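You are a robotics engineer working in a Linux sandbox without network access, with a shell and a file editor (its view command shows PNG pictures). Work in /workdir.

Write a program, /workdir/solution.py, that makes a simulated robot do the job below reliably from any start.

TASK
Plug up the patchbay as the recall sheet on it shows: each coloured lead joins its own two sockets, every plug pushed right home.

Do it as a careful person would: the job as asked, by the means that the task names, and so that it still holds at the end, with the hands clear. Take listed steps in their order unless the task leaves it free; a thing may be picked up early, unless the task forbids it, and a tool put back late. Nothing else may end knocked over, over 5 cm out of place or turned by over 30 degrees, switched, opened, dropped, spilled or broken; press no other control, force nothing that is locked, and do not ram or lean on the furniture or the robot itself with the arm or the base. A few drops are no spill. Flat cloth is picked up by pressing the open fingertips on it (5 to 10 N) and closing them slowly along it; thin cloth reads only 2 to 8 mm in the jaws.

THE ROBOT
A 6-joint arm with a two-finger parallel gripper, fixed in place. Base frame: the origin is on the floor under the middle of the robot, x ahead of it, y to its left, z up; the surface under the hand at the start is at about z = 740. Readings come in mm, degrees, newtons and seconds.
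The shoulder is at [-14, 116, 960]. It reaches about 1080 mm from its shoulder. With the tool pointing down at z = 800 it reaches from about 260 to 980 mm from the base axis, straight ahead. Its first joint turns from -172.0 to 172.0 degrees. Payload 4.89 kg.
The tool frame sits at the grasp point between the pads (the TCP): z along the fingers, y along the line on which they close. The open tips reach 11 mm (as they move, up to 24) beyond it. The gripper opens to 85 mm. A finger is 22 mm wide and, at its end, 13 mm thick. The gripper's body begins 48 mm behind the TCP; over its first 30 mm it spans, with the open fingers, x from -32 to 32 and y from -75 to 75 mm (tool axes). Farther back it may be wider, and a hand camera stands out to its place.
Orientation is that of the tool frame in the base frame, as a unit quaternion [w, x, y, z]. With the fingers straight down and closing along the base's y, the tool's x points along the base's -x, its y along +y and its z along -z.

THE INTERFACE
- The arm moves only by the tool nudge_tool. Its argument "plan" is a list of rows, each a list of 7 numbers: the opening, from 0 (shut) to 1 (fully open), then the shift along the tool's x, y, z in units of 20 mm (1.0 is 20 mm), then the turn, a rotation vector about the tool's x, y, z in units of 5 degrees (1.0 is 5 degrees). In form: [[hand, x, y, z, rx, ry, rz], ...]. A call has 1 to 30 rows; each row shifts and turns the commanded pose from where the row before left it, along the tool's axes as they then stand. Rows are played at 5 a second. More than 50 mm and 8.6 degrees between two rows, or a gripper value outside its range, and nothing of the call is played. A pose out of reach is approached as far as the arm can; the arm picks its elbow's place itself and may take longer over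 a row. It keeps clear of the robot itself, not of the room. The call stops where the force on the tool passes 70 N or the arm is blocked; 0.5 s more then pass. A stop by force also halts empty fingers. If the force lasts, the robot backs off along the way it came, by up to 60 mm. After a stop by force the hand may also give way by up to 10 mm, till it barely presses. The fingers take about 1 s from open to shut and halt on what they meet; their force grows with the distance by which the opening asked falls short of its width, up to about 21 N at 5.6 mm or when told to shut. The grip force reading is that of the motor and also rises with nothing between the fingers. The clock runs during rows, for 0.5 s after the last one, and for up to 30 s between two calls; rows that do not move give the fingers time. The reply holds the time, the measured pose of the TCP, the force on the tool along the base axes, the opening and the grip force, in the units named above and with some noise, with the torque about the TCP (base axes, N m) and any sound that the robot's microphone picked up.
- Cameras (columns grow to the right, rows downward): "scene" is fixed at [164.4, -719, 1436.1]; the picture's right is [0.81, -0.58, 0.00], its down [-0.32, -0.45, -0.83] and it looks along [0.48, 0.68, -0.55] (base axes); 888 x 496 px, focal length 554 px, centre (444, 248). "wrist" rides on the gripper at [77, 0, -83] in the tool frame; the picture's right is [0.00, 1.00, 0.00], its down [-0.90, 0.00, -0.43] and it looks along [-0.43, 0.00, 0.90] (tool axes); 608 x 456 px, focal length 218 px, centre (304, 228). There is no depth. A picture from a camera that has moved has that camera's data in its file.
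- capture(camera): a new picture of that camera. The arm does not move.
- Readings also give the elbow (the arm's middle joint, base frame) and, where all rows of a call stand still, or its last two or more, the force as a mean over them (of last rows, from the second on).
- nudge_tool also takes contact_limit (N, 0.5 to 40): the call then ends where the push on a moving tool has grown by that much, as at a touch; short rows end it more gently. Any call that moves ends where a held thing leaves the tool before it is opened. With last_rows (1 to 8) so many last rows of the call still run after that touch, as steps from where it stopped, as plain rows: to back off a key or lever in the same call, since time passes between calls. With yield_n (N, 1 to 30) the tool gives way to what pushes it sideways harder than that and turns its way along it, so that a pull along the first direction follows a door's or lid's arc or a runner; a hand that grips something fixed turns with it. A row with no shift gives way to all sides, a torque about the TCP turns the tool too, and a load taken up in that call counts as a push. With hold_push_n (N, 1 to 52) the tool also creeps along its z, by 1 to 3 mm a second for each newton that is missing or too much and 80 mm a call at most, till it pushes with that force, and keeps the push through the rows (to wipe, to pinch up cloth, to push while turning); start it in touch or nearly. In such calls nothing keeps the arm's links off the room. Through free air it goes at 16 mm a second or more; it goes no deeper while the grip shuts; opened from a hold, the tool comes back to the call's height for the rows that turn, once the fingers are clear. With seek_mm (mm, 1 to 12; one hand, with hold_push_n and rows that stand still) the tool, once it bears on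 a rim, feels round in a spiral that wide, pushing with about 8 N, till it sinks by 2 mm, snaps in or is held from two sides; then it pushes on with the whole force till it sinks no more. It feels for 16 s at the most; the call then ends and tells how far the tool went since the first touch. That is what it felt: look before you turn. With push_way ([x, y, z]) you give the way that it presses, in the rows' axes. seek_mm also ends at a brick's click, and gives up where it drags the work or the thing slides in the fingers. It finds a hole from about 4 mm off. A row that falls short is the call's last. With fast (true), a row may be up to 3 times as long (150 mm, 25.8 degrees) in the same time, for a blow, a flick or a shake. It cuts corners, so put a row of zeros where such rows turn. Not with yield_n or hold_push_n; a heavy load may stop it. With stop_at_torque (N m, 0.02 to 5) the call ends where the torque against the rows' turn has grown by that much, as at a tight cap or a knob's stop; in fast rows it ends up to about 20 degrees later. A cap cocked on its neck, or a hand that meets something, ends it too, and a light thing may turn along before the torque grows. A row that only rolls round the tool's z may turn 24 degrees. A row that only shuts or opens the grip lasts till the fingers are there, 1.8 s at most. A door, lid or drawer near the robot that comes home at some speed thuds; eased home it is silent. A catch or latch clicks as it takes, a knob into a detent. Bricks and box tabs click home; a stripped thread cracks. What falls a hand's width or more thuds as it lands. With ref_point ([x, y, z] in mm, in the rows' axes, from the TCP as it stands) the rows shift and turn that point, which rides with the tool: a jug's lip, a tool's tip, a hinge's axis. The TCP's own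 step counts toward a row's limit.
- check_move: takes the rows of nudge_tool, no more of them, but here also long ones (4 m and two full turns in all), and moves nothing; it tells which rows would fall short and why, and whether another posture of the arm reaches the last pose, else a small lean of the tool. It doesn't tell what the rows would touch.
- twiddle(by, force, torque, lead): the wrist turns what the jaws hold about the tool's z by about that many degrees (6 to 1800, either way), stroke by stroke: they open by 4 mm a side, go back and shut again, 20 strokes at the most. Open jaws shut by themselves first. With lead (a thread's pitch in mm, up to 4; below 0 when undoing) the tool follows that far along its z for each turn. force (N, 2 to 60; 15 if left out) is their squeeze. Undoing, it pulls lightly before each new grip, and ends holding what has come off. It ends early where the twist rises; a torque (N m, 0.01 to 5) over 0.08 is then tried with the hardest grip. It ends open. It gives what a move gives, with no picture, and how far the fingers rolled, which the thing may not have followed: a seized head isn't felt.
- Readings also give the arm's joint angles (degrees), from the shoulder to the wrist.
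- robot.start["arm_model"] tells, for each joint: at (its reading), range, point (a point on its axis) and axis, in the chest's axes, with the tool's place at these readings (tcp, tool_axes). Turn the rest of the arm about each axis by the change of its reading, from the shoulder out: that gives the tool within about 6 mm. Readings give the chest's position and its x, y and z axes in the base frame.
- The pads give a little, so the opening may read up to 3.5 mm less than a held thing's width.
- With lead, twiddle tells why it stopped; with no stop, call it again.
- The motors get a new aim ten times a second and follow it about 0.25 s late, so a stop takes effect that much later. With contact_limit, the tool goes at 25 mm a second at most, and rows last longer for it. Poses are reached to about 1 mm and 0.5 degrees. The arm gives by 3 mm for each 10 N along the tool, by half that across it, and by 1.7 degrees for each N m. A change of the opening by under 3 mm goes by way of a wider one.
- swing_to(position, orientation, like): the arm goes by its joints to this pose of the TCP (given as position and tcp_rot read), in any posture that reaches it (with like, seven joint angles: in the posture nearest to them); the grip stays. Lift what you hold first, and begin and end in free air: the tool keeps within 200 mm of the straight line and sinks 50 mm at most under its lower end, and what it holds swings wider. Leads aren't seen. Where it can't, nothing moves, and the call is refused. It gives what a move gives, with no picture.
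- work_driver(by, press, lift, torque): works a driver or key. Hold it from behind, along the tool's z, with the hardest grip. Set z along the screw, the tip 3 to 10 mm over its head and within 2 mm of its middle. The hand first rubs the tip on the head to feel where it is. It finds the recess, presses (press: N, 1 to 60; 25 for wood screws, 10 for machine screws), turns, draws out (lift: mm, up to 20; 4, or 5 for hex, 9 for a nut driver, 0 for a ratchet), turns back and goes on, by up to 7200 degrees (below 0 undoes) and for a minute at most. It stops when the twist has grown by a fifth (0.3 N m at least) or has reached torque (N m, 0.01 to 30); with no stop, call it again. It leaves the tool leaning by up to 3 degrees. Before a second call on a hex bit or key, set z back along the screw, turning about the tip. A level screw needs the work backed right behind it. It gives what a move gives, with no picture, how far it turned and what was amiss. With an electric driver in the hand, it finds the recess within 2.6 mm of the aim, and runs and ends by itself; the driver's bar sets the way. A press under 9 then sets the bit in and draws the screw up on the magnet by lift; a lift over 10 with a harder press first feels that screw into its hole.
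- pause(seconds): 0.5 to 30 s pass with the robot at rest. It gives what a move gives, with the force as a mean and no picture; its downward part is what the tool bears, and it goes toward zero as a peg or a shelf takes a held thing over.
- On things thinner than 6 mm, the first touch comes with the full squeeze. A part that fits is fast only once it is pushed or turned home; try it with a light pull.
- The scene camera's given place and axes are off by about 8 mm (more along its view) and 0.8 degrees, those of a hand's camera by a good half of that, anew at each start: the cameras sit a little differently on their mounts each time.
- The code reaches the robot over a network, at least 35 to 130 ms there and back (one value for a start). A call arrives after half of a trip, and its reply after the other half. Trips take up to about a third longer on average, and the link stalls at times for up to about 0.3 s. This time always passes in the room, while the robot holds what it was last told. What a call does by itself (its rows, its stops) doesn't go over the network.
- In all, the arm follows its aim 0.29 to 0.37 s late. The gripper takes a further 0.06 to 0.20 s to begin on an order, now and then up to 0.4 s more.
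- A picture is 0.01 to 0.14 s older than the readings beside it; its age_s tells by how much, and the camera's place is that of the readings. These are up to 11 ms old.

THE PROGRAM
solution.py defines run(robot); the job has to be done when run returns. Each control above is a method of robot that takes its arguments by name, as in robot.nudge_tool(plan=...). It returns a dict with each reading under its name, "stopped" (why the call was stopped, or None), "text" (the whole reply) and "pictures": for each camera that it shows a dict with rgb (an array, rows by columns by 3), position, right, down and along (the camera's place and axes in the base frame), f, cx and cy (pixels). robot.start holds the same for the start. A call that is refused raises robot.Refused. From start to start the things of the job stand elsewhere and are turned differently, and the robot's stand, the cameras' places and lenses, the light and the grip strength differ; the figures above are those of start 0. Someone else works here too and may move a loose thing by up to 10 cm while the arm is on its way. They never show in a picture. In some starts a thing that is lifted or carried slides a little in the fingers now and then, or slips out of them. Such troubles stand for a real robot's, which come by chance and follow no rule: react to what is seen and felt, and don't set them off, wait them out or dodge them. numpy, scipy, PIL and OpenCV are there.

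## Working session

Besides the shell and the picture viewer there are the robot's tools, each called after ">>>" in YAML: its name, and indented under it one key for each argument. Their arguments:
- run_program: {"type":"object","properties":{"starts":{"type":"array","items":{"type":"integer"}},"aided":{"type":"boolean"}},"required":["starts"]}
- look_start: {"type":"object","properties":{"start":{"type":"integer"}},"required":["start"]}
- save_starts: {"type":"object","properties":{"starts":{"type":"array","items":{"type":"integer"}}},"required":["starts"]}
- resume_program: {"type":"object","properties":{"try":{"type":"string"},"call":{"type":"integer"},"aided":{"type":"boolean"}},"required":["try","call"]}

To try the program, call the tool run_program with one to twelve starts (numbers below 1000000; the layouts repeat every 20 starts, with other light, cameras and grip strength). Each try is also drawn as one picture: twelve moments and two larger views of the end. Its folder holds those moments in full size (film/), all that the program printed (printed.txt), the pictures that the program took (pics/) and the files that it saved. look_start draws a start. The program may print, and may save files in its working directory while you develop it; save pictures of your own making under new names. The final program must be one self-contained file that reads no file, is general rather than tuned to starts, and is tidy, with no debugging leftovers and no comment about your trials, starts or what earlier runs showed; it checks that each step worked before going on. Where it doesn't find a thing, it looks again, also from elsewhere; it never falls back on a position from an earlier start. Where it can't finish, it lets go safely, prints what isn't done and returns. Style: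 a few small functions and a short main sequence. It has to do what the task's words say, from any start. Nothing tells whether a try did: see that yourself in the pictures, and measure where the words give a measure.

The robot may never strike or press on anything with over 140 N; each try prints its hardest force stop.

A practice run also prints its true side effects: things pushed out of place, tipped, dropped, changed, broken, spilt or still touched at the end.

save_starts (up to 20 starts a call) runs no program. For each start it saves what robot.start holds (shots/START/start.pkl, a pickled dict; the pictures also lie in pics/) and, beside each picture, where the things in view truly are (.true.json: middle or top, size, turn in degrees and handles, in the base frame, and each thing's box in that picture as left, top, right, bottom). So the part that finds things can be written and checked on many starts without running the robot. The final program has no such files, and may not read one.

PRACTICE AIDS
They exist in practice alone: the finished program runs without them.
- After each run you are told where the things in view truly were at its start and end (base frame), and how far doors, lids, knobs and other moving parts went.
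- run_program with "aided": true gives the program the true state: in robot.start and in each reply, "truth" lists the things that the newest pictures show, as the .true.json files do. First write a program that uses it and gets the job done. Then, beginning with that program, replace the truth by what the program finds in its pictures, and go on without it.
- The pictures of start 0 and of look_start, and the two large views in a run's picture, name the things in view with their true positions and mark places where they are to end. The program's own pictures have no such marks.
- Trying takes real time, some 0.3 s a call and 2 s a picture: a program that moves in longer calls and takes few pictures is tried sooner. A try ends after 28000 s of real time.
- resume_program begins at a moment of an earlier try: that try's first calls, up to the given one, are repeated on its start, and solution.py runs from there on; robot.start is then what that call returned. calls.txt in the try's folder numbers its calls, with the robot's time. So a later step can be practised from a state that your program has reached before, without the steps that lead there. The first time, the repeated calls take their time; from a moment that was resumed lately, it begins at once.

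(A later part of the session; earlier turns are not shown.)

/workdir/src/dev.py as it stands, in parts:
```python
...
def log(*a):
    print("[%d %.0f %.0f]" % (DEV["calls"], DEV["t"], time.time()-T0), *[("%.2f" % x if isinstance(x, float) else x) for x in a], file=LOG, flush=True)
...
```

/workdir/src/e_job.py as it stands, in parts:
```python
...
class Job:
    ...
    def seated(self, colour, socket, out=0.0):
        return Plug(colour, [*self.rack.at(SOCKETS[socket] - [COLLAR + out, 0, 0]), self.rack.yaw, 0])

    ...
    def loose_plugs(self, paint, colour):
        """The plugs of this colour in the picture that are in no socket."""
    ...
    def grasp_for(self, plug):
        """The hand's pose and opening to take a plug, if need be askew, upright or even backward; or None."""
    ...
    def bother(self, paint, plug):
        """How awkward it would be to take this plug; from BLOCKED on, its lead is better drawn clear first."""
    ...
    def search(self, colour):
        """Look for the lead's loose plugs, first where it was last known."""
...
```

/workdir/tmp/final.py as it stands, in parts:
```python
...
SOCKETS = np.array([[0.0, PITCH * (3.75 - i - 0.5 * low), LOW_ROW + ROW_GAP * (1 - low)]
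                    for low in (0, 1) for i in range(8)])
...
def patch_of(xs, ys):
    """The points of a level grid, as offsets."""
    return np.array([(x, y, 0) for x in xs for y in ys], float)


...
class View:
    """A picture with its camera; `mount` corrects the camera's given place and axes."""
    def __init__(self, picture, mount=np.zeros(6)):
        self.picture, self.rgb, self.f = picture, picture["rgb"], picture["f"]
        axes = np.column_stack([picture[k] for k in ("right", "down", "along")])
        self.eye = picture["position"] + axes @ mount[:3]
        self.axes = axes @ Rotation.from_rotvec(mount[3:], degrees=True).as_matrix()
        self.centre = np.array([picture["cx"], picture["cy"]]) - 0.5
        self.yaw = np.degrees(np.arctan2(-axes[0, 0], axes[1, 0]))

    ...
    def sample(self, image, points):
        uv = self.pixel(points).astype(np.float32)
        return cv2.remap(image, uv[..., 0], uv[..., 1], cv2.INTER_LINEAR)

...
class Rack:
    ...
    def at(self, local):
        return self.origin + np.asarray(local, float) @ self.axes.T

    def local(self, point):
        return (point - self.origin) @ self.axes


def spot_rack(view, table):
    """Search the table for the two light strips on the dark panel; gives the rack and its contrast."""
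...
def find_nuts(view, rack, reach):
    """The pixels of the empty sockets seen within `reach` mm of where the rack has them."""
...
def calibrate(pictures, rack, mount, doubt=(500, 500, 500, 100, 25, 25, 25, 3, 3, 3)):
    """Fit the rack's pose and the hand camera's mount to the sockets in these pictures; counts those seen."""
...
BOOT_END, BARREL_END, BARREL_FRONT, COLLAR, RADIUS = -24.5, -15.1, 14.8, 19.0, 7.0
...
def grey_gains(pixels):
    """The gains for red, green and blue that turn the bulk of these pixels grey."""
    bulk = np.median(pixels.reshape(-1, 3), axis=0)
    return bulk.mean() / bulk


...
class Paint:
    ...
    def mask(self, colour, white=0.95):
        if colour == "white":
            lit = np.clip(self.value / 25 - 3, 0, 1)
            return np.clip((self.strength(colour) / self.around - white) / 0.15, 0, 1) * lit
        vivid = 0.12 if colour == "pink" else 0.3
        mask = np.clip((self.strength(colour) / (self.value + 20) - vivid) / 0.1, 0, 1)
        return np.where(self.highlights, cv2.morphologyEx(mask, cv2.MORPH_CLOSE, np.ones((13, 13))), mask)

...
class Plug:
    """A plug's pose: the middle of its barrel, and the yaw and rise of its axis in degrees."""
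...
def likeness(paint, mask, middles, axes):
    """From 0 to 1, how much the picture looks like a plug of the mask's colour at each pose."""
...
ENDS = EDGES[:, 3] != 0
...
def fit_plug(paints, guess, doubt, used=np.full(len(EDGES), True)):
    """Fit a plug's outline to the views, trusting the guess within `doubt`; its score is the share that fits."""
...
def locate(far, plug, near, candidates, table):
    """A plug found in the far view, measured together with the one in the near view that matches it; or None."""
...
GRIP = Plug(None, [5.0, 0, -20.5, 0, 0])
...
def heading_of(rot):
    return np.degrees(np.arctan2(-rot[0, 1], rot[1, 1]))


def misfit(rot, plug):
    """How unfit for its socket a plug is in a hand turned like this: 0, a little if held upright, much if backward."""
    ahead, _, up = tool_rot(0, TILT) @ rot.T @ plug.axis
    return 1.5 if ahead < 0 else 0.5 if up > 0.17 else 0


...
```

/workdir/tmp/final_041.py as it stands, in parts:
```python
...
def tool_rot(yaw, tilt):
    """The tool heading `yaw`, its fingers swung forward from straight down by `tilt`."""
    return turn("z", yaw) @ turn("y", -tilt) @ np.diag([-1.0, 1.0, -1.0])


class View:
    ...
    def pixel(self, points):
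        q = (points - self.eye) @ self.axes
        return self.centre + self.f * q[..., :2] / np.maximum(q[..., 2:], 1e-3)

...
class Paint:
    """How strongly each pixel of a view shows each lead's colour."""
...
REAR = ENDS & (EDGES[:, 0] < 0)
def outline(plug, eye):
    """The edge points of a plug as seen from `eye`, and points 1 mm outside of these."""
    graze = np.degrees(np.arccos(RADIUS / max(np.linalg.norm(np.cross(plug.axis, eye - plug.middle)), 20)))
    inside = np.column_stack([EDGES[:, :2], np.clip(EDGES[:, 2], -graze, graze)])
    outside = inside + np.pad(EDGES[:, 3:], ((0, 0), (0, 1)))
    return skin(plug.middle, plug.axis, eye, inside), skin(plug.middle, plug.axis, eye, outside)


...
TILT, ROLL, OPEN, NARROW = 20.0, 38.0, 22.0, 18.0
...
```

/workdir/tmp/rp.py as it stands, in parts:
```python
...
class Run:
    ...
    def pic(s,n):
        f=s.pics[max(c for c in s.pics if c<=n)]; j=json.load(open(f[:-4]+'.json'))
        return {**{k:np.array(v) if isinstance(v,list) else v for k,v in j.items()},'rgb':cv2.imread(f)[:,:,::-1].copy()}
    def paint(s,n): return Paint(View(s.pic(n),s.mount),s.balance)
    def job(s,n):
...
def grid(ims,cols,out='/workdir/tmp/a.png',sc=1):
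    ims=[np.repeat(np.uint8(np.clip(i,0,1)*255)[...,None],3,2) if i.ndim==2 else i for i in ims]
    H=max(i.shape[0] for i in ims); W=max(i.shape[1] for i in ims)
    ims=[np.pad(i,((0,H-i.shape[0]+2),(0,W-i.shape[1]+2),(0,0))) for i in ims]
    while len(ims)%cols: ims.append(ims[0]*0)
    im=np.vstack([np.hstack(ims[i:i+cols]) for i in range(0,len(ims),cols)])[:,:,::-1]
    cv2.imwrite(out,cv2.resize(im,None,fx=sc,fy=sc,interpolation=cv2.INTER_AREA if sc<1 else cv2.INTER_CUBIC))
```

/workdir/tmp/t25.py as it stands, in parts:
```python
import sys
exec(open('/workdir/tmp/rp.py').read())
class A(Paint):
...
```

```bash
cd /workdir; cat tmp/rp.py | head -40; echo ------; cat tmp/extra.py | head -40; echo -----; cat tmp/load.py; head -60 runs/042_start367/log.txt | cut -c1-170
```

```text
# replay helpers
import pickle,glob,sys,time,json,re
for f in ('a_geo','b_see','c_arm','d_plan','e_job'): exec(open('/workdir/src/%s.py'%f).read())
np.set_printoptions(precision=2,suppress=True,linewidth=180)
log=lambda *a:None
PATCH=dict(green=(8,1),red=(10,0),white=(9,2),yellow=(12,3),blue=(14,4),pink=(11,5),orange=(15,6),purple=(13,7))
class Run:
    def __init__(s,n):
        s.dir=glob.glob('/workdir/runs/%s*'%n)[0]
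        caps=[int(l.split()[0]) for l in open(s.dir+'/calls.txt') if 'capture' in l]
        pics=[p for p in sorted(glob.glob(s.dir+'/pics/*.png'),key=lambda p:int(p.split('/')[-1].split('_')[0])) if not p.split('/')[-1].startswith('000')]
        s.pics=dict(zip(caps,pics)); s.lines=open(s.dir+'/log.txt').read().split('\n')
        l=[l for l in s.lines if '] rack ' in l][0]; n0=int(l[1:].split()[0])
        a,b=[np.array(x.split(),float) for x in re.findall(r'\[([^\]]*)\]',l)[1:3]]
        s.rack,s.mount=Rack(a),b
        v=View(s.pic(n0),b); s.balance=grey_gains(v.sample(v.rgb,s.rack.at(patch_of(range(-140,-20,4),range(-150,150,4)))[None])); s.n0=n0
    def pic(s,n):
        f=s.pics[max(c for c in s.pics if c<=n)]; j=json.load(open(f[:-4]+'.json'))
        return {**{k:np.array(v) if isinstance(v,list) else v for k,v in j.items()},'rgb':cv2.imread(f)[:,:,::-1].copy()}
    def paint(s,n): return Paint(View(s.pic(n),s.mount),s.balance)
    def job(s,n):
        j=Job.__new__(Job); j.rack,j.mount,j.balance,j.patch,j.plugged,j.missed=s.rack,s.mount,s.balance,PATCH,{},[]
        cur=None
        for l in s.lines:
            if not l.startswith('[') or int(l[1:].split()[0])>n: continue
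            m=re.search(r'== (\w+) (\d+)',l)
            if m: cur=m.group(1),int(m.group(2))
            if '] push' in l and l.endswith(' 1'): j.plugged[cur[1]]=cur[0]
        return j
def grid(ims,cols,out='/workdir/tmp/a.png',sc=1):
    ims=[np.repeat(np.uint8(np.clip(i,0,1)*255)[...,None],3,2) if i.ndim==2 else i for i in ims]
    H=max(i.shape[0] for i in ims); W=max(i.shape[1] for i in ims)
    ims=[np.pad(i,((0,H-i.shape[0]+2),(0,W-i.shape[1]+2),(0,0))) for i in ims]
    while len(ims)%cols: ims.append(ims[0]*0)
    im=np.vstack([np.hstack(ims[i:i+cols]) for i in range(0,len(ims),cols)])[:,:,::-1]
    cv2.imwrite(out,cv2.resize(im,None,fx=sc,fy=sc,interpolation=cv2.INTER_AREA if sc<1 else cv2.INTER_CUBIC))
------

def run(robot):
    job = Job(Spy(robot))
    job.rack, job.mount, job.balance, job.patch = Rack([757.0, -106.2, 738.7, -2.9]), np.array([1.7, -1.9, -4.0, -0.2, -0.2, -0.0]), np.array([0.9715639810426541, 0.9855769230769231, 1.0459183673469388]), {'green': (8, 1), 'red': (10, 0), 'white': (9, 2), 'yellow': (12, 3), 'blue': (14, 4), 'pink': (11, 5), 'orange': (15, 6), 'purple': (13, 7)}
    job.plugged = {9: 'white', 2: 'white', 8: 'green', 1: 'green', 10: 'red', 0: 'red', 11: 'pink', 12: 'yellow', 3: 'yellow', 5: 'pink', 13: 'purple', 14: 'blue'}
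    job.places = {c: np.array({'blue': (-280, -313), 'purple': (-220, -281), 'orange': (26, -340)}.get(c, (-130, 0)), float) for c in job.patch}
    job.let_go()
    limit = len(job.plugged) + 2
    tries = [[] for _ in SOCKETS]
    while len(job.plugged) < limit and (steps := plan(job.patch, job.places, job.plugged, {s for s, t in enumerate(tries) if len(t) >= 6})):
        tries[steps[0][1]].append(job.plug_in(steps, tries[steps[0][1]]))
        job.let_go()
    print({s: t for s, t in enumerate(tries) if t})
-----
import pickle,glob,sys,time
exec(open('/workdir/src/a_geo.py').read())
exec(open('/workdir/src/b_see.py').read())
np.set_printoptions(precision=2,suppress=True,linewidth=160)
SV={int(f.split('start')[1].split('/')[0]):pickle.load(open(f,'rb')) for f in sorted(glob.glob('/workdir/runs/00[56]*/survey.pkl'))}
def grid(ims,cols,out='/workdir/tmp/a.png',sc=1):
    H=max(i.shape[0] for i in ims); W=max(i.shape[1] for i in ims)
    ims=[np.pad(i,((0,H-i.shape[0]+2),(0,W-i.shape[1]+2),(0,0))) for i in ims]
    while len(ims)%cols: ims.append(ims[0]*0)
    im=np.vstack([np.hstack(ims[i:i+cols]) for i in range(0,len(ims),cols)])[:,:,::-1]
    cv2.imwrite(out,cv2.resize(im,None,fx=sc,fy=sc,interpolation=cv2.INTER_AREA if sc<1 else cv2.INTER_CUBIC))
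[2 2 6] far [ 768.5 -155.3  742.6   -2. ] 16
[10 15 21] rack [ 765.8 -158.3  739.    -1.8] [-4.6 -4.6 -1.6  0.3  0.2  0. ] 16
[16 24 39] places {'red': array([-102.,  213.]), 'orange': array([-142., -298.]), 'yellow': array([-137.,  -10.]), 'green': array([-97., 308.]), 'blue': array([-130., -10
[16 24 39] == white 9 0.00 []
[20 35 49] search (-137, 78) [(array([-130.,   58.,    7.]), -4, 0.99, np.float64(3.0)), (array([-144.,  103.,    7.]), -4, 0.96, np.float64(6.0))]
[20 35 49] spots {1: (np.float32(6.9011507), (-280, np.float64(307.0))), -1: (np.float32(23.270233), (-260, np.float64(-73.0)))} -> (np.float64(9.717232629910228), (-280,
[22 39 55] fit (array([-129.6,   56.8,    7.7]), array([-4.7, -2.1]), np.float64(0.9848484848484849))
[24 44 58] down [-1.3 -1.3 -1. ] [ 0.5  0.6 -0.3] 18.00
[26 46 61] shut 13.90 [  6.1   0.  -19.6  -0.   -0.2] [ 0.6  0.8 -0.5]
[32 64 100] track [ 765.9 -158.2  739.    -1.7]
[32 64 100] grip [  6.1   0.  -19.6  -0.   -0.2] [  5.1   0.  -19.6  -0.   -0.2] 0.62 13.90 None
[35 70 113] enter [-20.3  -0.3  -0.6] [-3.3 -2.6  0.5]
[36 74 123] stopped [-0.6 -0.5 -0. ] [ 1.2 -1.1 -0.1]
[37 76 126] push [-0.3 -0.6 -0. ] [-15.8  -0.1   4.5] 1
[40 81 132] == white 2 0.00 []
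[42 83 137] search (-280, 307) [(array([-231.,  259.,    7.]), 84, 0.95, np.float64(52.0))]
[42 83 137] spots {0: (0, None)} -> (np.float64(51.89753748411073), None)
[44 89 145] fit (array([-234.4,  261.1,   13.6]), array([86.9, -2.2]), np.float64(0.8636363636363636))
[46 94 150] down [ 0.5 -0.5 -1.2] [-0.8 -0.2  2.7] 18.00
[48 96 157] shut 13.90 [  5.3   0.  -19.3  -0.   -0.2] [-1.6  0.6  1.6]
[52 105 186] track [ 765.8 -158.2  739.    -1.8]
[52 105 186] grip [  5.3   0.  -19.3  -0.   -0.2] [  5.    0.  -19.4  -0.    1.1] 0.73 13.90 None
[55 111 199] enter [-20.7  -0.8   0.3] [ 0.3 -2.1 -0.5]
[56 116 211] push [ 0.7 -1.   0.7] [-19.6  -0.4   1.9] 1
[59 120 218] == green 8 0.00 []
[63 124 225] search (-97, 308) [(array([-78., 292.,   7.]), 28, 0.96, np.float64(6.0)), (array([-116.,  324.,    7.]), 28, 0.93, np.float64(8.0))]
[63 124 225] spots {1: (np.float64(4.541082501411438), (-220, np.float64(319.0))), -1: (np.float32(32.48613), (-220, np.float64(-21.0)))} -> (np.float64(10.56373654673989
[65 128 230] fit (array([-78. , 293.1,   7.8]), array([29.3, -1.1]), np.float64(1.0))
[67 133 235] down [ 0.1  0.1 -1. ] [-1.1  0.4  0.7] 18.00
[69 136 238] shut 14.50 [  4.9  -0.  -20.4   0.    0.2] [ 0.  -0.4  0.1]
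[75 151 280] track [ 765.9 -157.9  739.    -1.7]
[75 151 280] grip [  4.9  -0.  -20.4   0.    0.2] [  4.8   0.  -20.3  -0.    1.4] 0.73 13.90 None
[79 158 297] enter [-20.1  -0.7  -0.2] [-1.5 -2.3  0. ]
[80 163 311] stopped [ 0.4 -0.8  0.1] [-1.  -0.2 -0.1]
[81 164 317] push [ 0.6 -0.9  0.3] [-15.9  -0.8   3.8] 1
[84 170 327] == green 1 0.00 []
[86 172 331] search (-220, 319) [(array([-242.,  329.,    7.]), 84, 0.97, np.float64(51.0))]
[86 172 332] spots {0: (0, None)} -> (np.float64(51.266943499591804), None)
[88 176 337] fit (array([-242.2,  328.3,    7.8]), array([85.1, -0.7]), np.float64(1.0))
[90 182 343] down [-0.  -0.2  3.5] [0.2 0.  1.2] 18.00
[93 188 349] down [-0.   0.4 -1.1] [1.  0.2 0. ] 22.00
[95 193 356] slid [ 0.2  1.2 -0.9] [0.4 1.2 0.4]
[98 198 364] == green 1 0.00 ['made room']
[100 201 369] search (-242, 329) [(array([-242.,  328.,    7.]), 84, 0.97, np.float64(2.0))]
[100 201 369] spots {0: (0, None)} -> (np.float64(2.2939148385367445), None)
[102 205 379] fit (array([-242.4,  328.4,    7.6]), array([84.8, -0.5]), np.float64(1.0))
[104 211 383] down [ 1.3  0.6 -0.6] [ 0.2 -0.8 -0.7] 18.00
[106 213 387] shut 14.00 [  4.5   0.  -20.9   0.    0.3] [ 0.4  0.4 -0.3]
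[110 222 415] track [ 765.8 -157.8  739.    -1.7]
[110 222 415] grip [  4.5   0.  -20.9   0.    0.3] [  3.7   0.  -21.1  -0.    0.1] 0.73 14.00 None
[112 227 427] enter [-20.   -1.6  -0.5] [-1.2 -3.6  0.7]
[113 231 442] push [ 0.9 -1.4  0. ] [-21.3  -3.    2.4] 1
[116 236 451] == red 10 38.00 []
[120 240 458] search (-102, 213) [(array([-41., 169.,   7.]), -36, 0.66, np.float64(inf)), (array([-86., 194.,   7.]), 116, 0.58, np.float64(786.0))]
[120 240 458] spots {1: (np.float32(0.3060311), (-220, np.float64(255.0))), -1: (np.float32(10.980399), (-300, np.float64(-125.0)))} -> (np.float64(796.7675689858156), (-
[122 242 462] cable [-177.7  315.3    2.5] -40 0.9991206
[124 245 466] cable [-177.5  315.2    2.5] -40 1.0
[126 250 472] down [ 0.2 -0.2 -0.3] [ 0.7  0.6 -0.4] 18.00
[127 252 476] cable shut 4.30 [-177.3  315.    25.3]
[130 263 502] pulled [-300.3  326.1   46.3] 4.30 [-0.1  0.6 -0.3]
```

View /workdir/tmp/a.png

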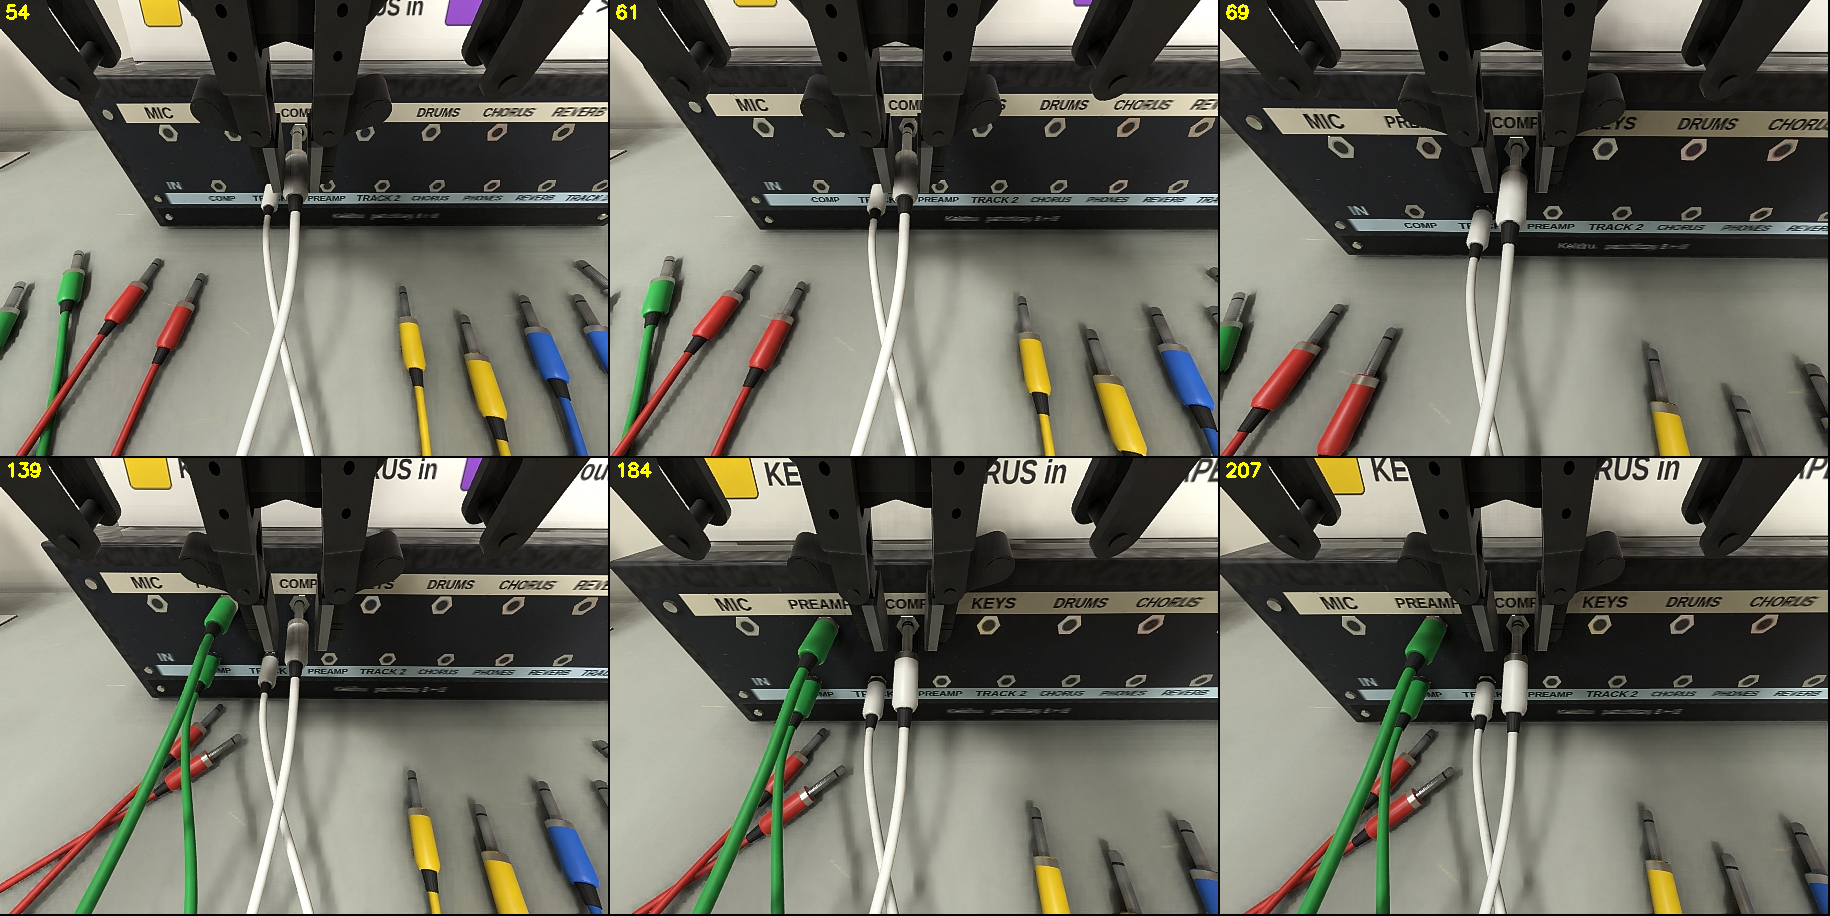

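```bash
cd /workdir && cat > tmp/rq.py <<'EOF'
exec(open('/workdir/tmp/rp.py').read())
class Run2(Run):
    def __init__(s,n):
        s.dir=glob.glob('/workdir/runs/%s*'%n)[0]
        caps=[int(l.split()[0]) for l in open(s.dir+'/calls.txt') if 'capture' in l]
        pics=[p for p in sorted(glob.glob(s.dir+'/pics/*.png'),key=lambda p:int(p.split('/')[-1].split('_')[0])) if not p.split('/')[-1].startswith('000')]
        s.pics=dict(zip(caps,pics)); s.lines=[]; s.caps=caps
        far=s.pic(caps[0]); rack=calibrate([far],spot_rack(View(far),740)[0],np.zeros(6))[0]
        s.rack,s.mount,_=calibrate([s.pic(c) for c in caps[1:5]],rack,np.zeros(6))
        v=View(s.pic(caps[4]),s.mount); s.balance=grey_gains(v.sample(v.rgb,s.rack.at(patch_of(range(-140,-20,4),range(-150,150,4)))[None]))
def tcp(pic):
    ax=np.column_stack([pic[k] for k in ('right','down','along')])
    return pic['position'],ax
EOF
cat > tmp/y1.py <<'EOF'
exec(open('/workdir/tmp/rq.py').read())
r=Run2('041_start367'); print(r.rack.pose,r.mount,r.balance)
j=r.job(0)
for n in (32,54,61,69,101,103,105,130,139,162,176,184,198,207,221):
    p=r.paint(n)
    fits=[fit_plug([p], j.seated('white',2,out),[6]+[0.01]*4,ENDS) for out in range(0,37,6)]
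    print(n,'eye',r.rack.local(p.view.eye),[(round(-r.rack.local(f.middle)[0]-COLLAR,1),round(f.score,2)) for f in fits], 'nuts',sorted(find_nuts(p.view,r.rack,4)))
    # hanging model
    best=[]
    for out in range(18,34,3):
        for rise in (0,8,16,24):
            pl=Plug('white',[0,0,0,r.rack.yaw,rise]); pl=Plug('white',[*(r.rack.at(SOCKETS[2])-(COLLAR+out)*pl.axis),r.rack.yaw,rise])
            best.append((round(float(likeness(p,p.mask('white'),pl.middle[None],pl.axis)[0]),2),out,rise))
    print('    ',sorted(best)[::-1][:3])
EOF
python3 tmp/y1.py 2>&1 | sed 's/np.float64//g'; cat runs/041_start367/pics/*_wrist.json | head -c 700
```

```text
[ 765.76 -158.34  738.88   -1.79] [-4.5  -4.76 -1.56  0.29  0.15  0.07] [0.97 0.97 1.06]
32 eye [-176.49  112.86  132.33] [((-10.1), (0.2)), ((-9.0), (0.27)), ((-8.4), (0.27)), ((18.0), (0.0)), ((42.2), (0.07)), ((42.6), (0.07)), ((51.7), (0.13))] nuts [0, 3, 5, 9, 11, 12, 13]
     [(0.0, 33, 24), (0.0, 33, 16), (0.0, 33, 8)]
54 eye [-175.25   86.94  181.54] [((-4.9), (0.33)), ((12.5), (0.53)), ((12.6), (0.53)), ((16.0), (0.47)), ((16.2), (0.4)), ((39.3), (0.27)), ((39.3), (0.27))] nuts [0, 4, 5, 6, 8, 11, 12, 13, 14]
     [(0.25, 27, 0), (0.21, 24, 0), (0.18, 30, 0)]
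61 eye [-160.35   87.01  172.55] [((-4.3), (0.53)), ((-4.3), (0.6)), ((14.4), (0.27)), ((15.8), (0.27)), ((15.6), (0.27)), ((22.7), (0.27)), ((44.8), (0.33))] nuts [0, 4, 5, 6, 8, 10, 11, 12, 13, 14]
     [(0.15, 21, 24), (0.13, 27, 0), (0.13, 24, 0)]
69 eye [-121.67   87.9   171.08] [((-7.6), (0.4)), ((-7.7), (0.4)), ((4.3), (0.2)), ((23.6), (0.2)), ((30.4), (0.33)), ((30.3), (0.27)), ((30.3), (0.27))] nuts [0, 1, 3, 4, 5, 8, 10, 11, 12, 13]
     [(0.38, 27, 8), (0.32, 24, 8), (0.3, 33, 0)]
101 eye [-131.82 -132.38  281.02] [((-2.1), (0.27)), ((7.4), (0.07)), ((12.3), (0.13)), ((17.3), (0.4)), ((21.7), (0.4)), ((28.7), (0.07)), ((36.0), (0.0))] nuts [1, 2, 3, 4, 5, 6, 7, 10, 11, 12, 13, 14, 15]
     [(0.46, 21, 8), (0.36, 18, 8), (0.32, 24, 8)]
103 eye [-134.91   -1.51  282.04] [((-5.2), (0.47)), ((7.7), (0.07)), ((18.5), (0.47)), ((23.4), (0.93)), ((23.4), (0.93)), ((23.4), (0.93)), ((35.7), (0.07))] nuts [0, 1, 2, 3, 4, 5, 6, 7, 10, 11, 12, 13, 14, 15]
     [(0.67, 21, 0), (0.63, 24, 0), (0.56, 21, 8)]
105 eye [-134.97  126.21  283.05] [((-5.6), (0.4)), ((-0.9), (0.2)), ((18.2), (0.27)), ((23.7), (0.4)), ((23.7), (0.4)), ((23.4), (0.47)), ((32.4), (0.13))] nuts [0, 1, 2, 3, 4, 5, 6, 10, 11, 12, 13, 14, 15]
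     [(0.67, 18, 24), (0.64, 18, 16), (0.58, 21, 24)]
130 eye [-133.2    88.08  282.04] [((-5.9), (0.4)), ((-1.3), (0.27)), ((18.2), (0.4)), ((23.6), (0.73)), ((23.6), (0.73)), ((23.6), (0.73)), ((31.2), (0.13))] nuts [0, 2, 3, 4, 5, 6, 7, 10, 11, 12, 13, 14, 15]
     [(0.39, 21, 0), (0.38, 18, 8), (0.37, 24, 0)]
139 eye [-152.61   88.94  183.87] [((1.2), (0.27)), ((0.8), (0.27)), ((0.7), (0.27)), ((29.4), (0.2)), ((29.5), (0.2)), ((32.8), (0.27)), ((32.9), (0.27))] nuts [0, 3, 4, 5, 6, 10, 11, 12, 13, 14]
     [(0.12, 21, 8), (0.11, 33, 24), (0.1, 18, 16)]
162 eye [-133.36   -1.02  281.72] [((-5.6), (0.47)), ((-1.5), (0.2)), ((18.9), (0.4)), ((18.9), (0.4)), ((24.1), (0.93)), ((24.1), (0.87)), ((33.6), (0.07))] nuts [0, 2, 3, 4, 5, 6, 7, 10, 11, 12, 13, 14, 15]
     [(0.63, 21, 0), (0.59, 24, 0), (0.48, 21, 8)]
176 eye [-135.53   89.58  279.64] [((-5.7), (0.47)), ((-0.5), (0.33)), ((19.6), (0.33)), ((24.8), (0.53)), ((25.0), (0.67)), ((24.9), (0.8)), ((31.9), (0.13))] nuts [0, 2, 3, 4, 5, 6, 7, 10, 11, 12, 13, 14, 15]
     [(0.29, 24, 0), (0.27, 21, 0), (0.26, 27, 0)]
184 eye [-125.01   88.45  185.03] [((-9.1), (0.27)), ((4.7), (0.27)), ((4.7), (0.27)), ((4.9), (0.27)), ((30.8), (0.27)), ((34.7), (0.4)), ((34.7), (0.47))] nuts [0, 3, 4, 5, 10, 11, 12, 13, 14]
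     [(0.47, 24, 16), (0.44, 21, 24), (0.4, 18, 24)]
198 eye [-133.44   89.08  281.91] [((-5.9), (0.53)), ((0.3), (0.4)), ((10.9), (0.13)), ((23.0), (0.4)), ((27.7), (0.53)), ((27.6), (0.6)), ((35.3), (0.07))] nuts [0, 2, 3, 4, 5, 6, 7, 10, 11, 12, 13, 14, 15]
     [(0.39, 27, 0), (0.39, 21, 16), (0.36, 24, 8)]
207 eye [-123.02   88.92  183.03] [((-6.5), (0.33)), ((-0.4), (0.27)), ((6.0), (0.27)), ((6.3), (0.2)), ((34.3), (0.13)), ((36.7), (0.27)), ((36.7), (0.27))] nuts [0, 3, 4, 5, 10, 11, 12, 13, 14]
     [(0.43, 24, 16), (0.41, 21, 24), (0.37, 30, 8)]
221 eye [-133.     88.09  281.01] [((-5.4), (0.67)), ((0.9), (0.27)), ((14.8), (0.13)), ((24.4), (0.47)), ((28.7), (0.33)), ((28.6), (0.4)), ((28.7), (0.4))] nuts [0, 2, 3, 4, 5, 6, 7, 10, 11, 12, 13, 14, 15]
     [(0.39, 27, 0), (0.38, 21, 16), (0.36, 24, 8)]
{"position": [414.7, 183.9, 1258.8], "right": [0.0003, 1.0, 0.0017], "down": [0.9033, -0.001, 0.4291], "along": [0.4291, 0.0013, -0.9033], "f": 218.2, "cx": 304.0, "cy": 228.0, "age_s": 0.108}{"position": [336.2, 0.1, 1023.7], "right": [-0.0014, 1.0, 0.0047], "down": [0.3346, -0.0039, 0.9423], "along": [0.9423, 0.0028, -0.3346], "f": 218.2, "cx": 304.0, "cy": 228.0, "age_s": 0.084}{"position": [548.7, -148.2, 914.9], "right": [0.0357, 0.9994, -0.0017], "down": [0.0435, 0.0001, 0.999], "along": [0.9984, -0.0358, -0.0435], "f": 218.2, "cx": 304.0, "cy": 228.0, "age_s": 0.085}{"position": [583.3, -273.4, 916.8], "right": [-0.5464, 0.8375, 0.0071], "down": [0.2831, 0.1768, 0.9427], "along": [0.7
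```

```bash
cd /workdir && cat >> tmp/rq.py <<'EOF'
def hand_cam(r):
    j=json.load(open(r.dir+'/pics/000_wrist.json')); p={k:np.array(v) for k,v in j.items()}
    rot=np.diag([-1.,1,-1]); level=tool_rot(0,TILT)@rot.T
    cam={k:level@p[k] for k in ('right','down','along')}
    cam['position']=level@(rot@np.array([77,0,-83.]))
    return cam
def held_paint(r,n): return Paint(View({**r.pic(n),**hand_cam(r)},r.mount),r.balance)
def draw(paint,plug,z=6,box=(250,110,360,250)):
    x0,y0,x1,y1=box
    im=np.ascontiguousarray(paint.view.rgb[::-1,::-1][y0:y1,x0:x1]); im=cv2.resize(im,None,fx=z,fy=z,interpolation=cv2.INTER_CUBIC)
    for u,v in paint.view.pixel(outline(plug,paint.view.eye)[0]):
        cv2.circle(im,(int((607-u-x0+.5)*z),int((455-v-y0+.5)*z)),2,(255,0,0),-1)
    return im
EOF
cat > tmp/y2.py <<'EOF'
exec(open('/workdir/tmp/rq.py').read())
r=Run2('041_start367')
ims=[]
for n in (32,54,61):
    p=held_paint(r,n)
    for x in (4,5.3,6.5):
      for z in (-19,-20.5):
        g=Plug('white',[x,0,z,0,0])
        s=fit_plug([p],g,[1.5,0.01,1,0.01,10],ENDS); s2=fit_plug([p],g,[1.5,0.01,1,0.01,0.01],REAR)
        print(n,g.pose,s.pose,round(s.score,2),s2.pose,round(s2.score,2))
    g=Plug('white',[5.3,0,-19.5,0,0]); ims+=[draw(p,g,4),draw(p,fit_plug([p],g,[1.5,0.01,1,0.01,10],ENDS),4)]
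grid(ims,3)
EOF
python3 tmp/y2.py 2>&1 | sed 's/np.float64//g'; sed -n 309,321p tmp/final_041.py
```

```text
32 [  4.   0. -19.   0.   0.] [  3.74   0.   -18.91  -0.     1.88] 0.87 [  2.68   0.   -18.76  -0.     0.  ] 0.88
32 [  4.    0.  -20.5   0.    0. ] [  4.43   0.   -19.3   -0.     2.21] 0.8 [  3.72  -0.   -19.51  -0.     0.  ] 0.75
32 [  5.3   0.  -19.    0.    0. ] [  4.42   0.   -19.27  -0.     2.22] 0.8 [  2.7    0.   -18.77  -0.     0.  ] 0.88
32 [  5.3   0.  -20.5   0.    0. ] [  5.54   0.   -19.93  -0.     2.7 ] 0.87 [  4.65   0.   -20.13  -0.     0.  ] 0.75
32 [  6.5   0.  -19.    0.    0. ] [  4.76   0.   -19.47  -0.     2.38] 0.67 [  2.51   0.   -18.64  -0.     0.  ] 0.88
32 [  6.5   0.  -20.5   0.    0. ] [  6.31   0.   -20.37  -0.     3.04] 0.67 [  5.06   0.   -20.39  -0.     0.  ] 0.62
54 [  4.   0. -19.   0.   0.] [  4.21   0.   -18.28  -0.    17.22] 0.93 [ -1.81   0.   -18.91  -0.     0.  ] 0.5
54 [  4.    0.  -20.5   0.    0. ] [  4.12   0.   -18.22  -0.    17.13] 0.93 [  0.51   0.   -20.61  -0.     0.  ] 0.5
54 [  5.3   0.  -19.    0.    0. ] [  5.03   0.   -18.74  -0.    17.78] 0.93 [ -1.9    0.   -18.85  -0.     0.  ] 0.5
54 [  5.3   0.  -20.5   0.    0. ] [  5.41   0.   -18.96  -0.    18.12] 0.93 [  0.36   0.   -20.51  -0.     0.  ] 0.5
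54 [  6.5   0.  -19.    0.    0. ] [  5.63   0.   -19.06  -0.    18.31] 0.93 [ -1.89  -0.   -18.82  -0.     0.  ] 0.62
54 [  6.5   0.  -20.5   0.    0. ] [  6.53   0.   -19.56  -0.    19.02] 0.87 [  0.31   0.   -20.45  -0.     0.  ] 0.62
61 [  4.   0. -19.   0.   0.] [  3.91   0.   -18.45  -0.    17.14] 0.73 [-19.89  -0.    -5.9    0.     0.  ] 1.0
61 [  4.    0.  -20.5   0.    0. ] [  3.98   0.   -18.5   -0.    17.16] 0.73 [  1.01   0.   -21.12  -0.     0.  ] 0.62
61 [  5.3   0.  -19.    0.    0. ] [  4.74   0.   -18.91  -0.    17.69] 0.73 [-19.98  -0.    -5.83   0.     0.  ] 1.0
61 [  5.3   0.  -20.5   0.    0. ] [  5.43   0.   -19.3   -0.    18.18] 0.73 [  0.76   0.   -20.93  -0.     0.  ] 0.62
61 [  6.5   0.  -19.    0.    0. ] [  5.23   0.   -19.18  -0.    18.1 ] 0.73 [ -1.51   0.   -19.25  -0.     0.  ] 0.62
61 [  6.5   0.  -20.5   0.    0. ] [  6.51   0.   -19.9   -0.    18.9 ] 0.73 [-19.76  -0.    -5.98   0.     0.  ] 1.0
    """The edge points of a plug as seen from `eye`, and points 1 mm outside of these."""
    graze = np.degrees(np.arccos(RADIUS / max(np.linalg.norm(np.cross(plug.axis, eye - plug.middle)), 20)))
    inside = np.column_stack([EDGES[:, :2], np.clip(EDGES[:, 2], -graze, graze)])
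    outside = inside + np.pad(EDGES[:, 3:], ((0, 0), (0, 1)))
    return skin(plug.middle, plug.axis, eye, inside), skin(plug.middle, plug.axis, eye, outside)


def find_edges(paint, strength, plug, reach):
    """For each outline point: the nearby pixel where the colour ends, the way out there, and whether it is sharp."""
    inner, outer = (paint.view.pixel(p) for p in outline(plug, paint.view.eye))
    scale = paint.view.f / np.linalg.norm(plug.middle - paint.view.eye)
    way = (outer - inner) / np.linalg.norm(outer - inner, axis=1, keepdims=True)
    steps = np.arange(-reach * scale - 1, reach * scale + 1, 0.1)
```

View /workdir/tmp/a.png

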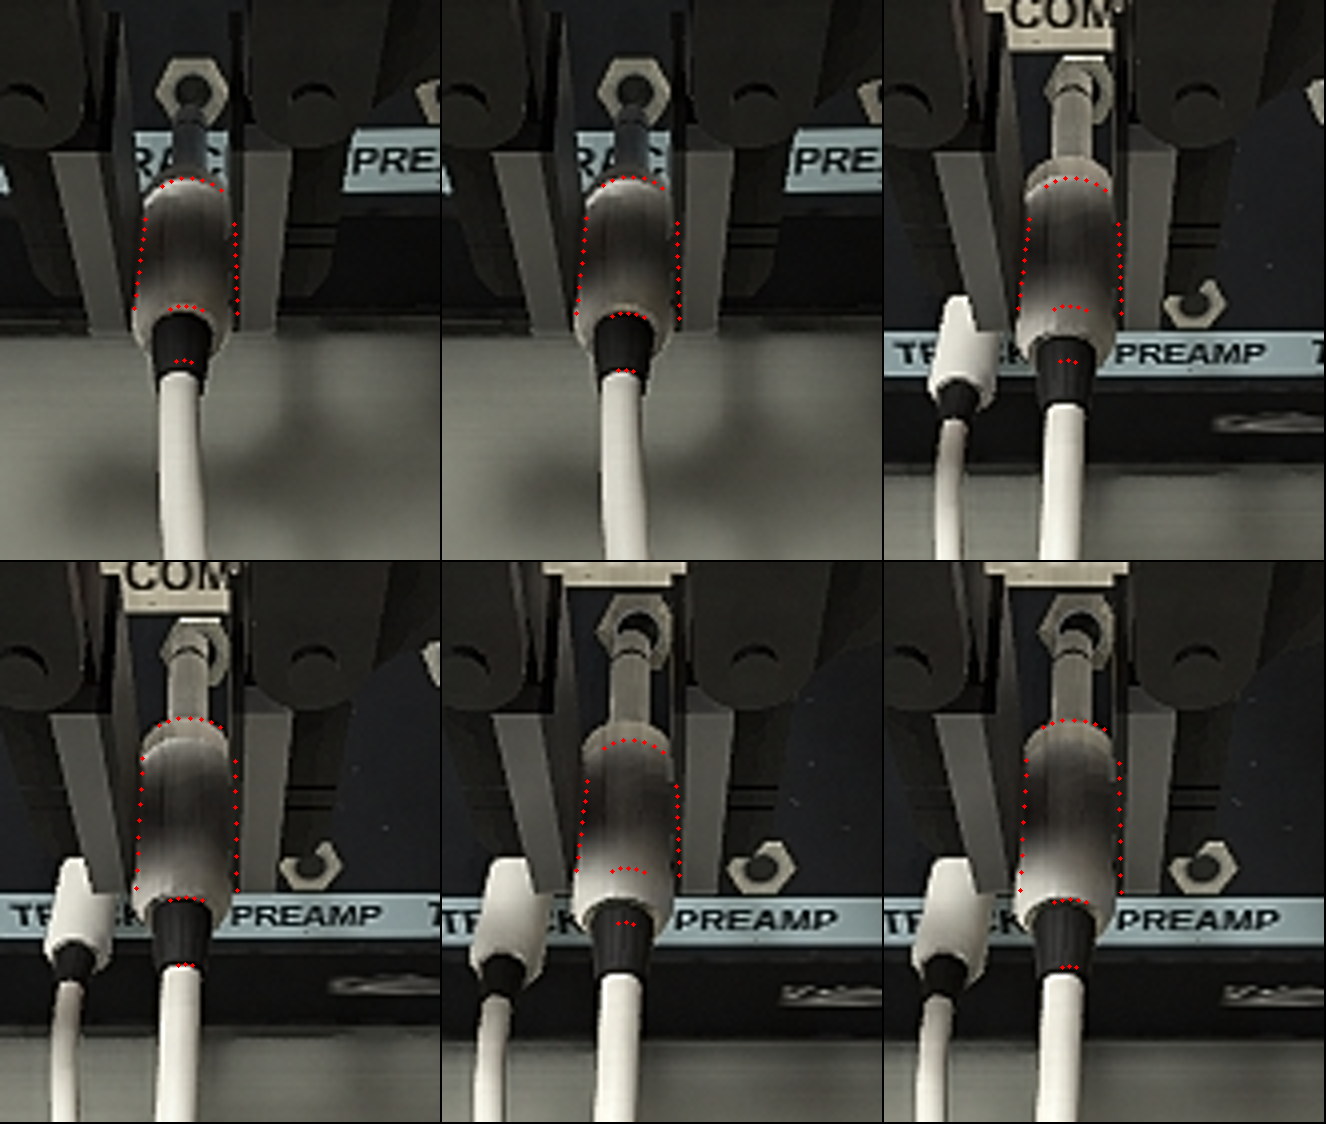

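```bash
cd /workdir && cat > tmp/y3.py <<'EOF'
import glob,re,numpy as np
np.set_printoptions(precision=1,suppress=True,linewidth=180)
rows=[]
for f in sorted(glob.glob('runs/03[3-9]*/log.txt')+glob.glob('runs/04*/log.txt')):
    L=open(f).read().split('\n'); cur=None
    for i,l in enumerate(L):
        m=re.search(r'== (\w+) (\d+)',l)
        if m: cur=m.group(1),int(m.group(2))
        if '] grip [' in l:
            a,b=[np.array(x.split(),float) for x in re.findall(r'\[([^\]]*)\]',l)[1:3]]
            sc=float(l.split(']')[3].split()[0])
            nxt=[x.split('] ',1)[1].split()[0] for x in L[i+1:i+6] if '] ' in x]
            rows.append((f.split('/')[1],l.split(']')[0],cur,a,b,sc,nxt))
print(len(rows))
for r in rows:
    d=r[4]-r[3]
    if np.linalg.norm(d[:3])>3.5 or d[4]>5 or d[4]<-9: print(r[0],r[1],r[2],r[3],r[4],r[5],r[6])
EOF
python3 tmp/y3.py | cut -c1-190
cat > tmp/y4.py <<'EOF'
exec(open('/workdir/tmp/rq.py').read())
r=Run2('041_start367')
j=r.job(0); j.plugged={9:'white',8:'green',1:'green'}; j.next_grip=GRIP; j.places={c:np.array([-50.,50]) for c in PATCH}
for n in (260,279,301,303,305,315,335,357,376,414,433):
    p=r.paint(n)
    pl=j.loose_plugs(p,'white')
    print(n,[(r.rack.local(q.middle),round(q.yaw-r.rack.yaw),round(q.score,2),round(j.bother(p,q))) for q in pl])
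    for q in pl[:1]:
        g=j.grasp_for(q)
        if g: print('    grasp',r.rack.local(g[0]),heading_of(g[1]),g[1][:,2],misfit(g[1],q))
far,near=r.paint(301),r.paint(303)
for nn in (303,305):
    near=r.paint(nn)
    f=locate(far,j.loose_plugs(far,'white')[0],near,j.loose_plugs(near,'white'),r.rack.table)
    print(nn,f and (r.rack.local(f.middle),f.yaw,f.rise,f.score,j.grasp_for(f) is not None))
EOF
python3 tmp/y4.py 2>&1 | sed 's/np.float64//g; s/array//g'
```

```text
644
037_start336 [227 464 1297 ('yellow', 3) [  5.8   0.  -18.8   0.   -0.7] [  5.   -0.  -20.9   0.    9.8] 1.0 ['gap', 'gap', 'gap', 'gap', 'gap']
038_start323 [519 1075 2159 ('orange', 15) [  3.9   0.  -20.3   0.   -4.9] [ -3.8   0.  -20.7   0.   -5.3] 0.87 ['enter', 'STOP', 'seek', 'stopped', 'push']
039_start344 [141 293 657 ('red', 0) [  5.1   0.  -19.4  -0.   -0.2] [  4.8   0.  -24.   -0.    0.1] 0.73 ['enter', 'stopped', 'push', '==', 'search']
040_start351 [46 89 142 ('white', 9) [  5.3   0.  -18.5  -0.   -0. ] [  0.5  -0.  -18.9   0.   -8.9] 0.87 ['enter', 'STOP', 'seek', 'push', '==']
040_start352 [38 86 152 ('white', 9) [  4.5   0.  -18.7  -0.   -0.1] [  3.5   0.  -20.4  -0.  -12.1] 0.73 ['enter', 'push', '==', 'search', 'spots']
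040_start5002 [76 156 252 ('green', 8) [  5.1   0.  -21.5   0.   -0.1] [  5.3  -0.  -21.2   0.    6.6] 1.0 ['enter', 'push', '==', 'search', 'spots']
040_start5002 [414 791 1222 ('purple', 13) [  5.3  -0.  -20.9  -0.   -5.2] [  5.6  -0.  -20.8   0.    1. ] 0.93 ['enter', 'stopped', 'push', '==', 'search']
Traceback (most recent call last):
  File "/workdir/tmp/y4.py", line 7, in <module>
    print(n,[(r.rack.local(q.middle),round(q.yaw-r.rack.yaw),round(q.score,2),round(j.bother(p,q))) for q in pl])
                                                                              ~~~~~^^^^^^^^^^^^^^^
OverflowError: cannot convert float infinity to integer
```

```bash
cd /workdir && sed -i 's/round(j.bother(p,q))/round(min(9999,j.bother(p,q)))/' tmp/y4.py && python3 tmp/y4.py 2>&1 | sed 's/np.float64//g; s/array//g'
cat > tmp/y5.py <<'EOF'
exec(open('/workdir/tmp/rq.py').read())
import collections
out=[]
for f in sorted(glob.glob('runs/03[79]*/log.txt')+glob.glob('runs/040*/log.txt')):
    r=Run(f.split('/')[1]); cur=None
    for i,l in enumerate(r.lines):
        m=re.search(r'== (\w+) (\d+)',l)
        if m: cur=m.group(1),int(m.group(2))
        if '] grip [' in l and cur[0]=='white':
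            n=int(l[1:].split()[0]); a=np.array(re.findall(r'\[([^\]]*)\]',l)[1].split(),float)
            p=held_paint(r,n); g=Plug('white',a)
            s=fit_plug([p],g,[1.5,0.01,1,0.01,10],ENDS); s2=fit_plug([p],g,[1.5,0.01,1,0.01,0.01],REAR)
            nxt=[x.split('] ',1)[1].split()[0] for x in r.lines[i+1:i+4] if '] ' in x]
            if s.rise>g.rise+2: print(f.split('/')[1],n,(s.pose-a)[[0,2,4]],round(s.score,2),(s2.pose-a)[[0,2]],round(s2.score,2),nxt)
EOF
python3 tmp/y5.py
```

```text
260 [(([-35.77,  68.45,   7.  ]), -26, np.float32(0.59), 9999)]
279 [(([-48.42,  70.36,   7.  ]), -26, np.float32(0.83), 9999)]
301 [(([-44.32,  61.86,   7.  ]), -26, np.float32(0.69), 9999), (([-75.72,  83.01,   7.  ]), 142, np.float32(0.57), 496)]
303 [(([-42.56,  61.35,   7.  ]), -26, np.float32(0.77), 9999)]
305 [(([-45.34,  63.88,   7.  ]), -26, np.float32(0.77), 9999)]
315 [(([-45.51,  64.72,   7.  ]), -26, np.float32(0.87), 9999), (([-30.51, 133.72,   7.  ]), 158, np.float32(0.58), 9999)]
335 [(([-45.53,  63.87,   7.  ]), -26, np.float32(0.79), 9999), (([-49.85, 113.38,  45.  ]), -154, np.float32(0.6), 9999)]
357 [(([-46.24,  59.97,   7.  ]), -26, np.float32(0.65), 9999)]
376 [(([-47.21,  56.54,   7.  ]), -34, np.float32(0.84), 9999), (([-49.9 , 113.56,  45.  ]), -154, np.float32(0.6), 9999)]
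414 [(([-34.1 ,  75.62,   7.  ]), -18, np.float32(0.72), 9999), (([-21.73, 200.08,   7.  ]), -26, np.float32(0.7), 9999)]
433 [(([-43.59,  74.25,   7.  ]), -26, np.float32(0.95), 9999)]
303 (([-50.1 ,  64.82,  12.88]), (-28.21948475169357), (-10.958827628830635), (1.0), False)
305 (([-47.03,  63.4 ,   8.32]), (-28.36242508773129), (-9.747502131028092), (1.0), False)
037_start316 47 [-0.74 -0.3   2.59] 1.0 [-2.43  0.15] 1.0 ['enter', 'stopped', 'push']
037_start331 50 [-0.15  0.16  2.64] 0.53 [-0.37  0.2 ] 0.5 ['enter', 'push', '==']
037_start332 54 [0.69 0.51 6.18] 0.87 [-1.59  0.15] 1.0 ['enter', 'stopped', 'push']
037_start333 32 [1.16 0.72 4.14] 0.6 [-0.31  0.26] 1.0 ['enter', 'push', '==']
037_start333 50 [0.78 0.97 3.84] 0.73 [-0.5   0.56] 0.88 ['enter', 'push', '==']
037_start336 32 [0.39 0.93 3.22] 0.87 [-0.41  0.53] 0.75 ['enter', 'push', '==']
037_start336 51 [-0.18  0.21  4.17] 0.73 [-1.35 -0.01] 0.5 ['enter', 'stopped', 'push']
039_start343 32 [-0.51 -0.01  2.37] 0.93 [-1.59  0.14] 0.75 ['enter', 'push', '==']
039_start345 53 [0.69 1.6  3.47] 0.8 [-0.49  1.31] 1.0 ['enter', 'push', '==']
039_start346 53 [0.37 0.03 4.84] 0.73 [-1.94 -0.05] 1.0 ['enter', 'push', '==']
039_start347 32 [0.45 0.45 2.17] 1.0 [-0.48  0.34] 0.88 ['enter', 'stopped', 'push']
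039_start349 53 [-0.59 -0.01  2.87] 0.93 [-1.98  0.13] 0.62 ['enter', 'stopped', 'push']
039_start358 52 [-0.4   0.12  2.03] 0.6 [-0.29  0.27] 0.5 ['enter', 'stopped', 'push']
040_start351 46 [0.95 0.31 7.57] 0.67 [ 0.36 -1.5 ] 0.62 ['enter', 'STOP', 'seek']
040_start352 32 [0.7  0.31 7.82] 0.6 [ 0.19 -1.63] 0.62 ['enter', 'seek', 'track']
040_start352 59 [-0.07 -0.51  3.25] 0.73 [-1.01 -0.96] 1.0 ['enter', 'push', '==']
040_start353 53 [0.81 0.96 6.  ] 0.87 [-0.83  0.2 ] 0.75 ['enter', 'stopped', 'push']
040_start355 52 [-0.17  0.07  2.01] 0.67 [-1.15  0.15] 0.62 ['enter', 'STOP', 'seek']
040_start356 32 [0.24 0.55 3.15] 0.93 [-1.    0.49] 0.62 ['enter', 'push', '==']
040_start359 32 [-0.34  0.03  3.02] 0.93 [-1.94  0.19] 0.88 ['enter', 'stopped', 'push']
040_start5002 32 [0.07 0.31 4.22] 0.93 [-1.2   0.02] 0.62 ['enter', 'push', '==']
040_start5002 51 [0.53 1.45 7.86] 0.93 [-0.81  0.03] 0.5 ['enter', 'push', '==']
040_start5016 32 [-0.12  0.07  3.5 ] 1.0 [-1.75  0.12] 1.0 ['enter', 'push', '==']
040_start5017 32 [-0.34  0.14  3.41] 0.8 [-1.2  -0.01] 0.62 ['enter', 'push', '==']
040_start5019 50 [-0.63 -0.32  2.09] 0.87 [-1.77 -0.14] 0.88 ['enter', 'push', '==']
```

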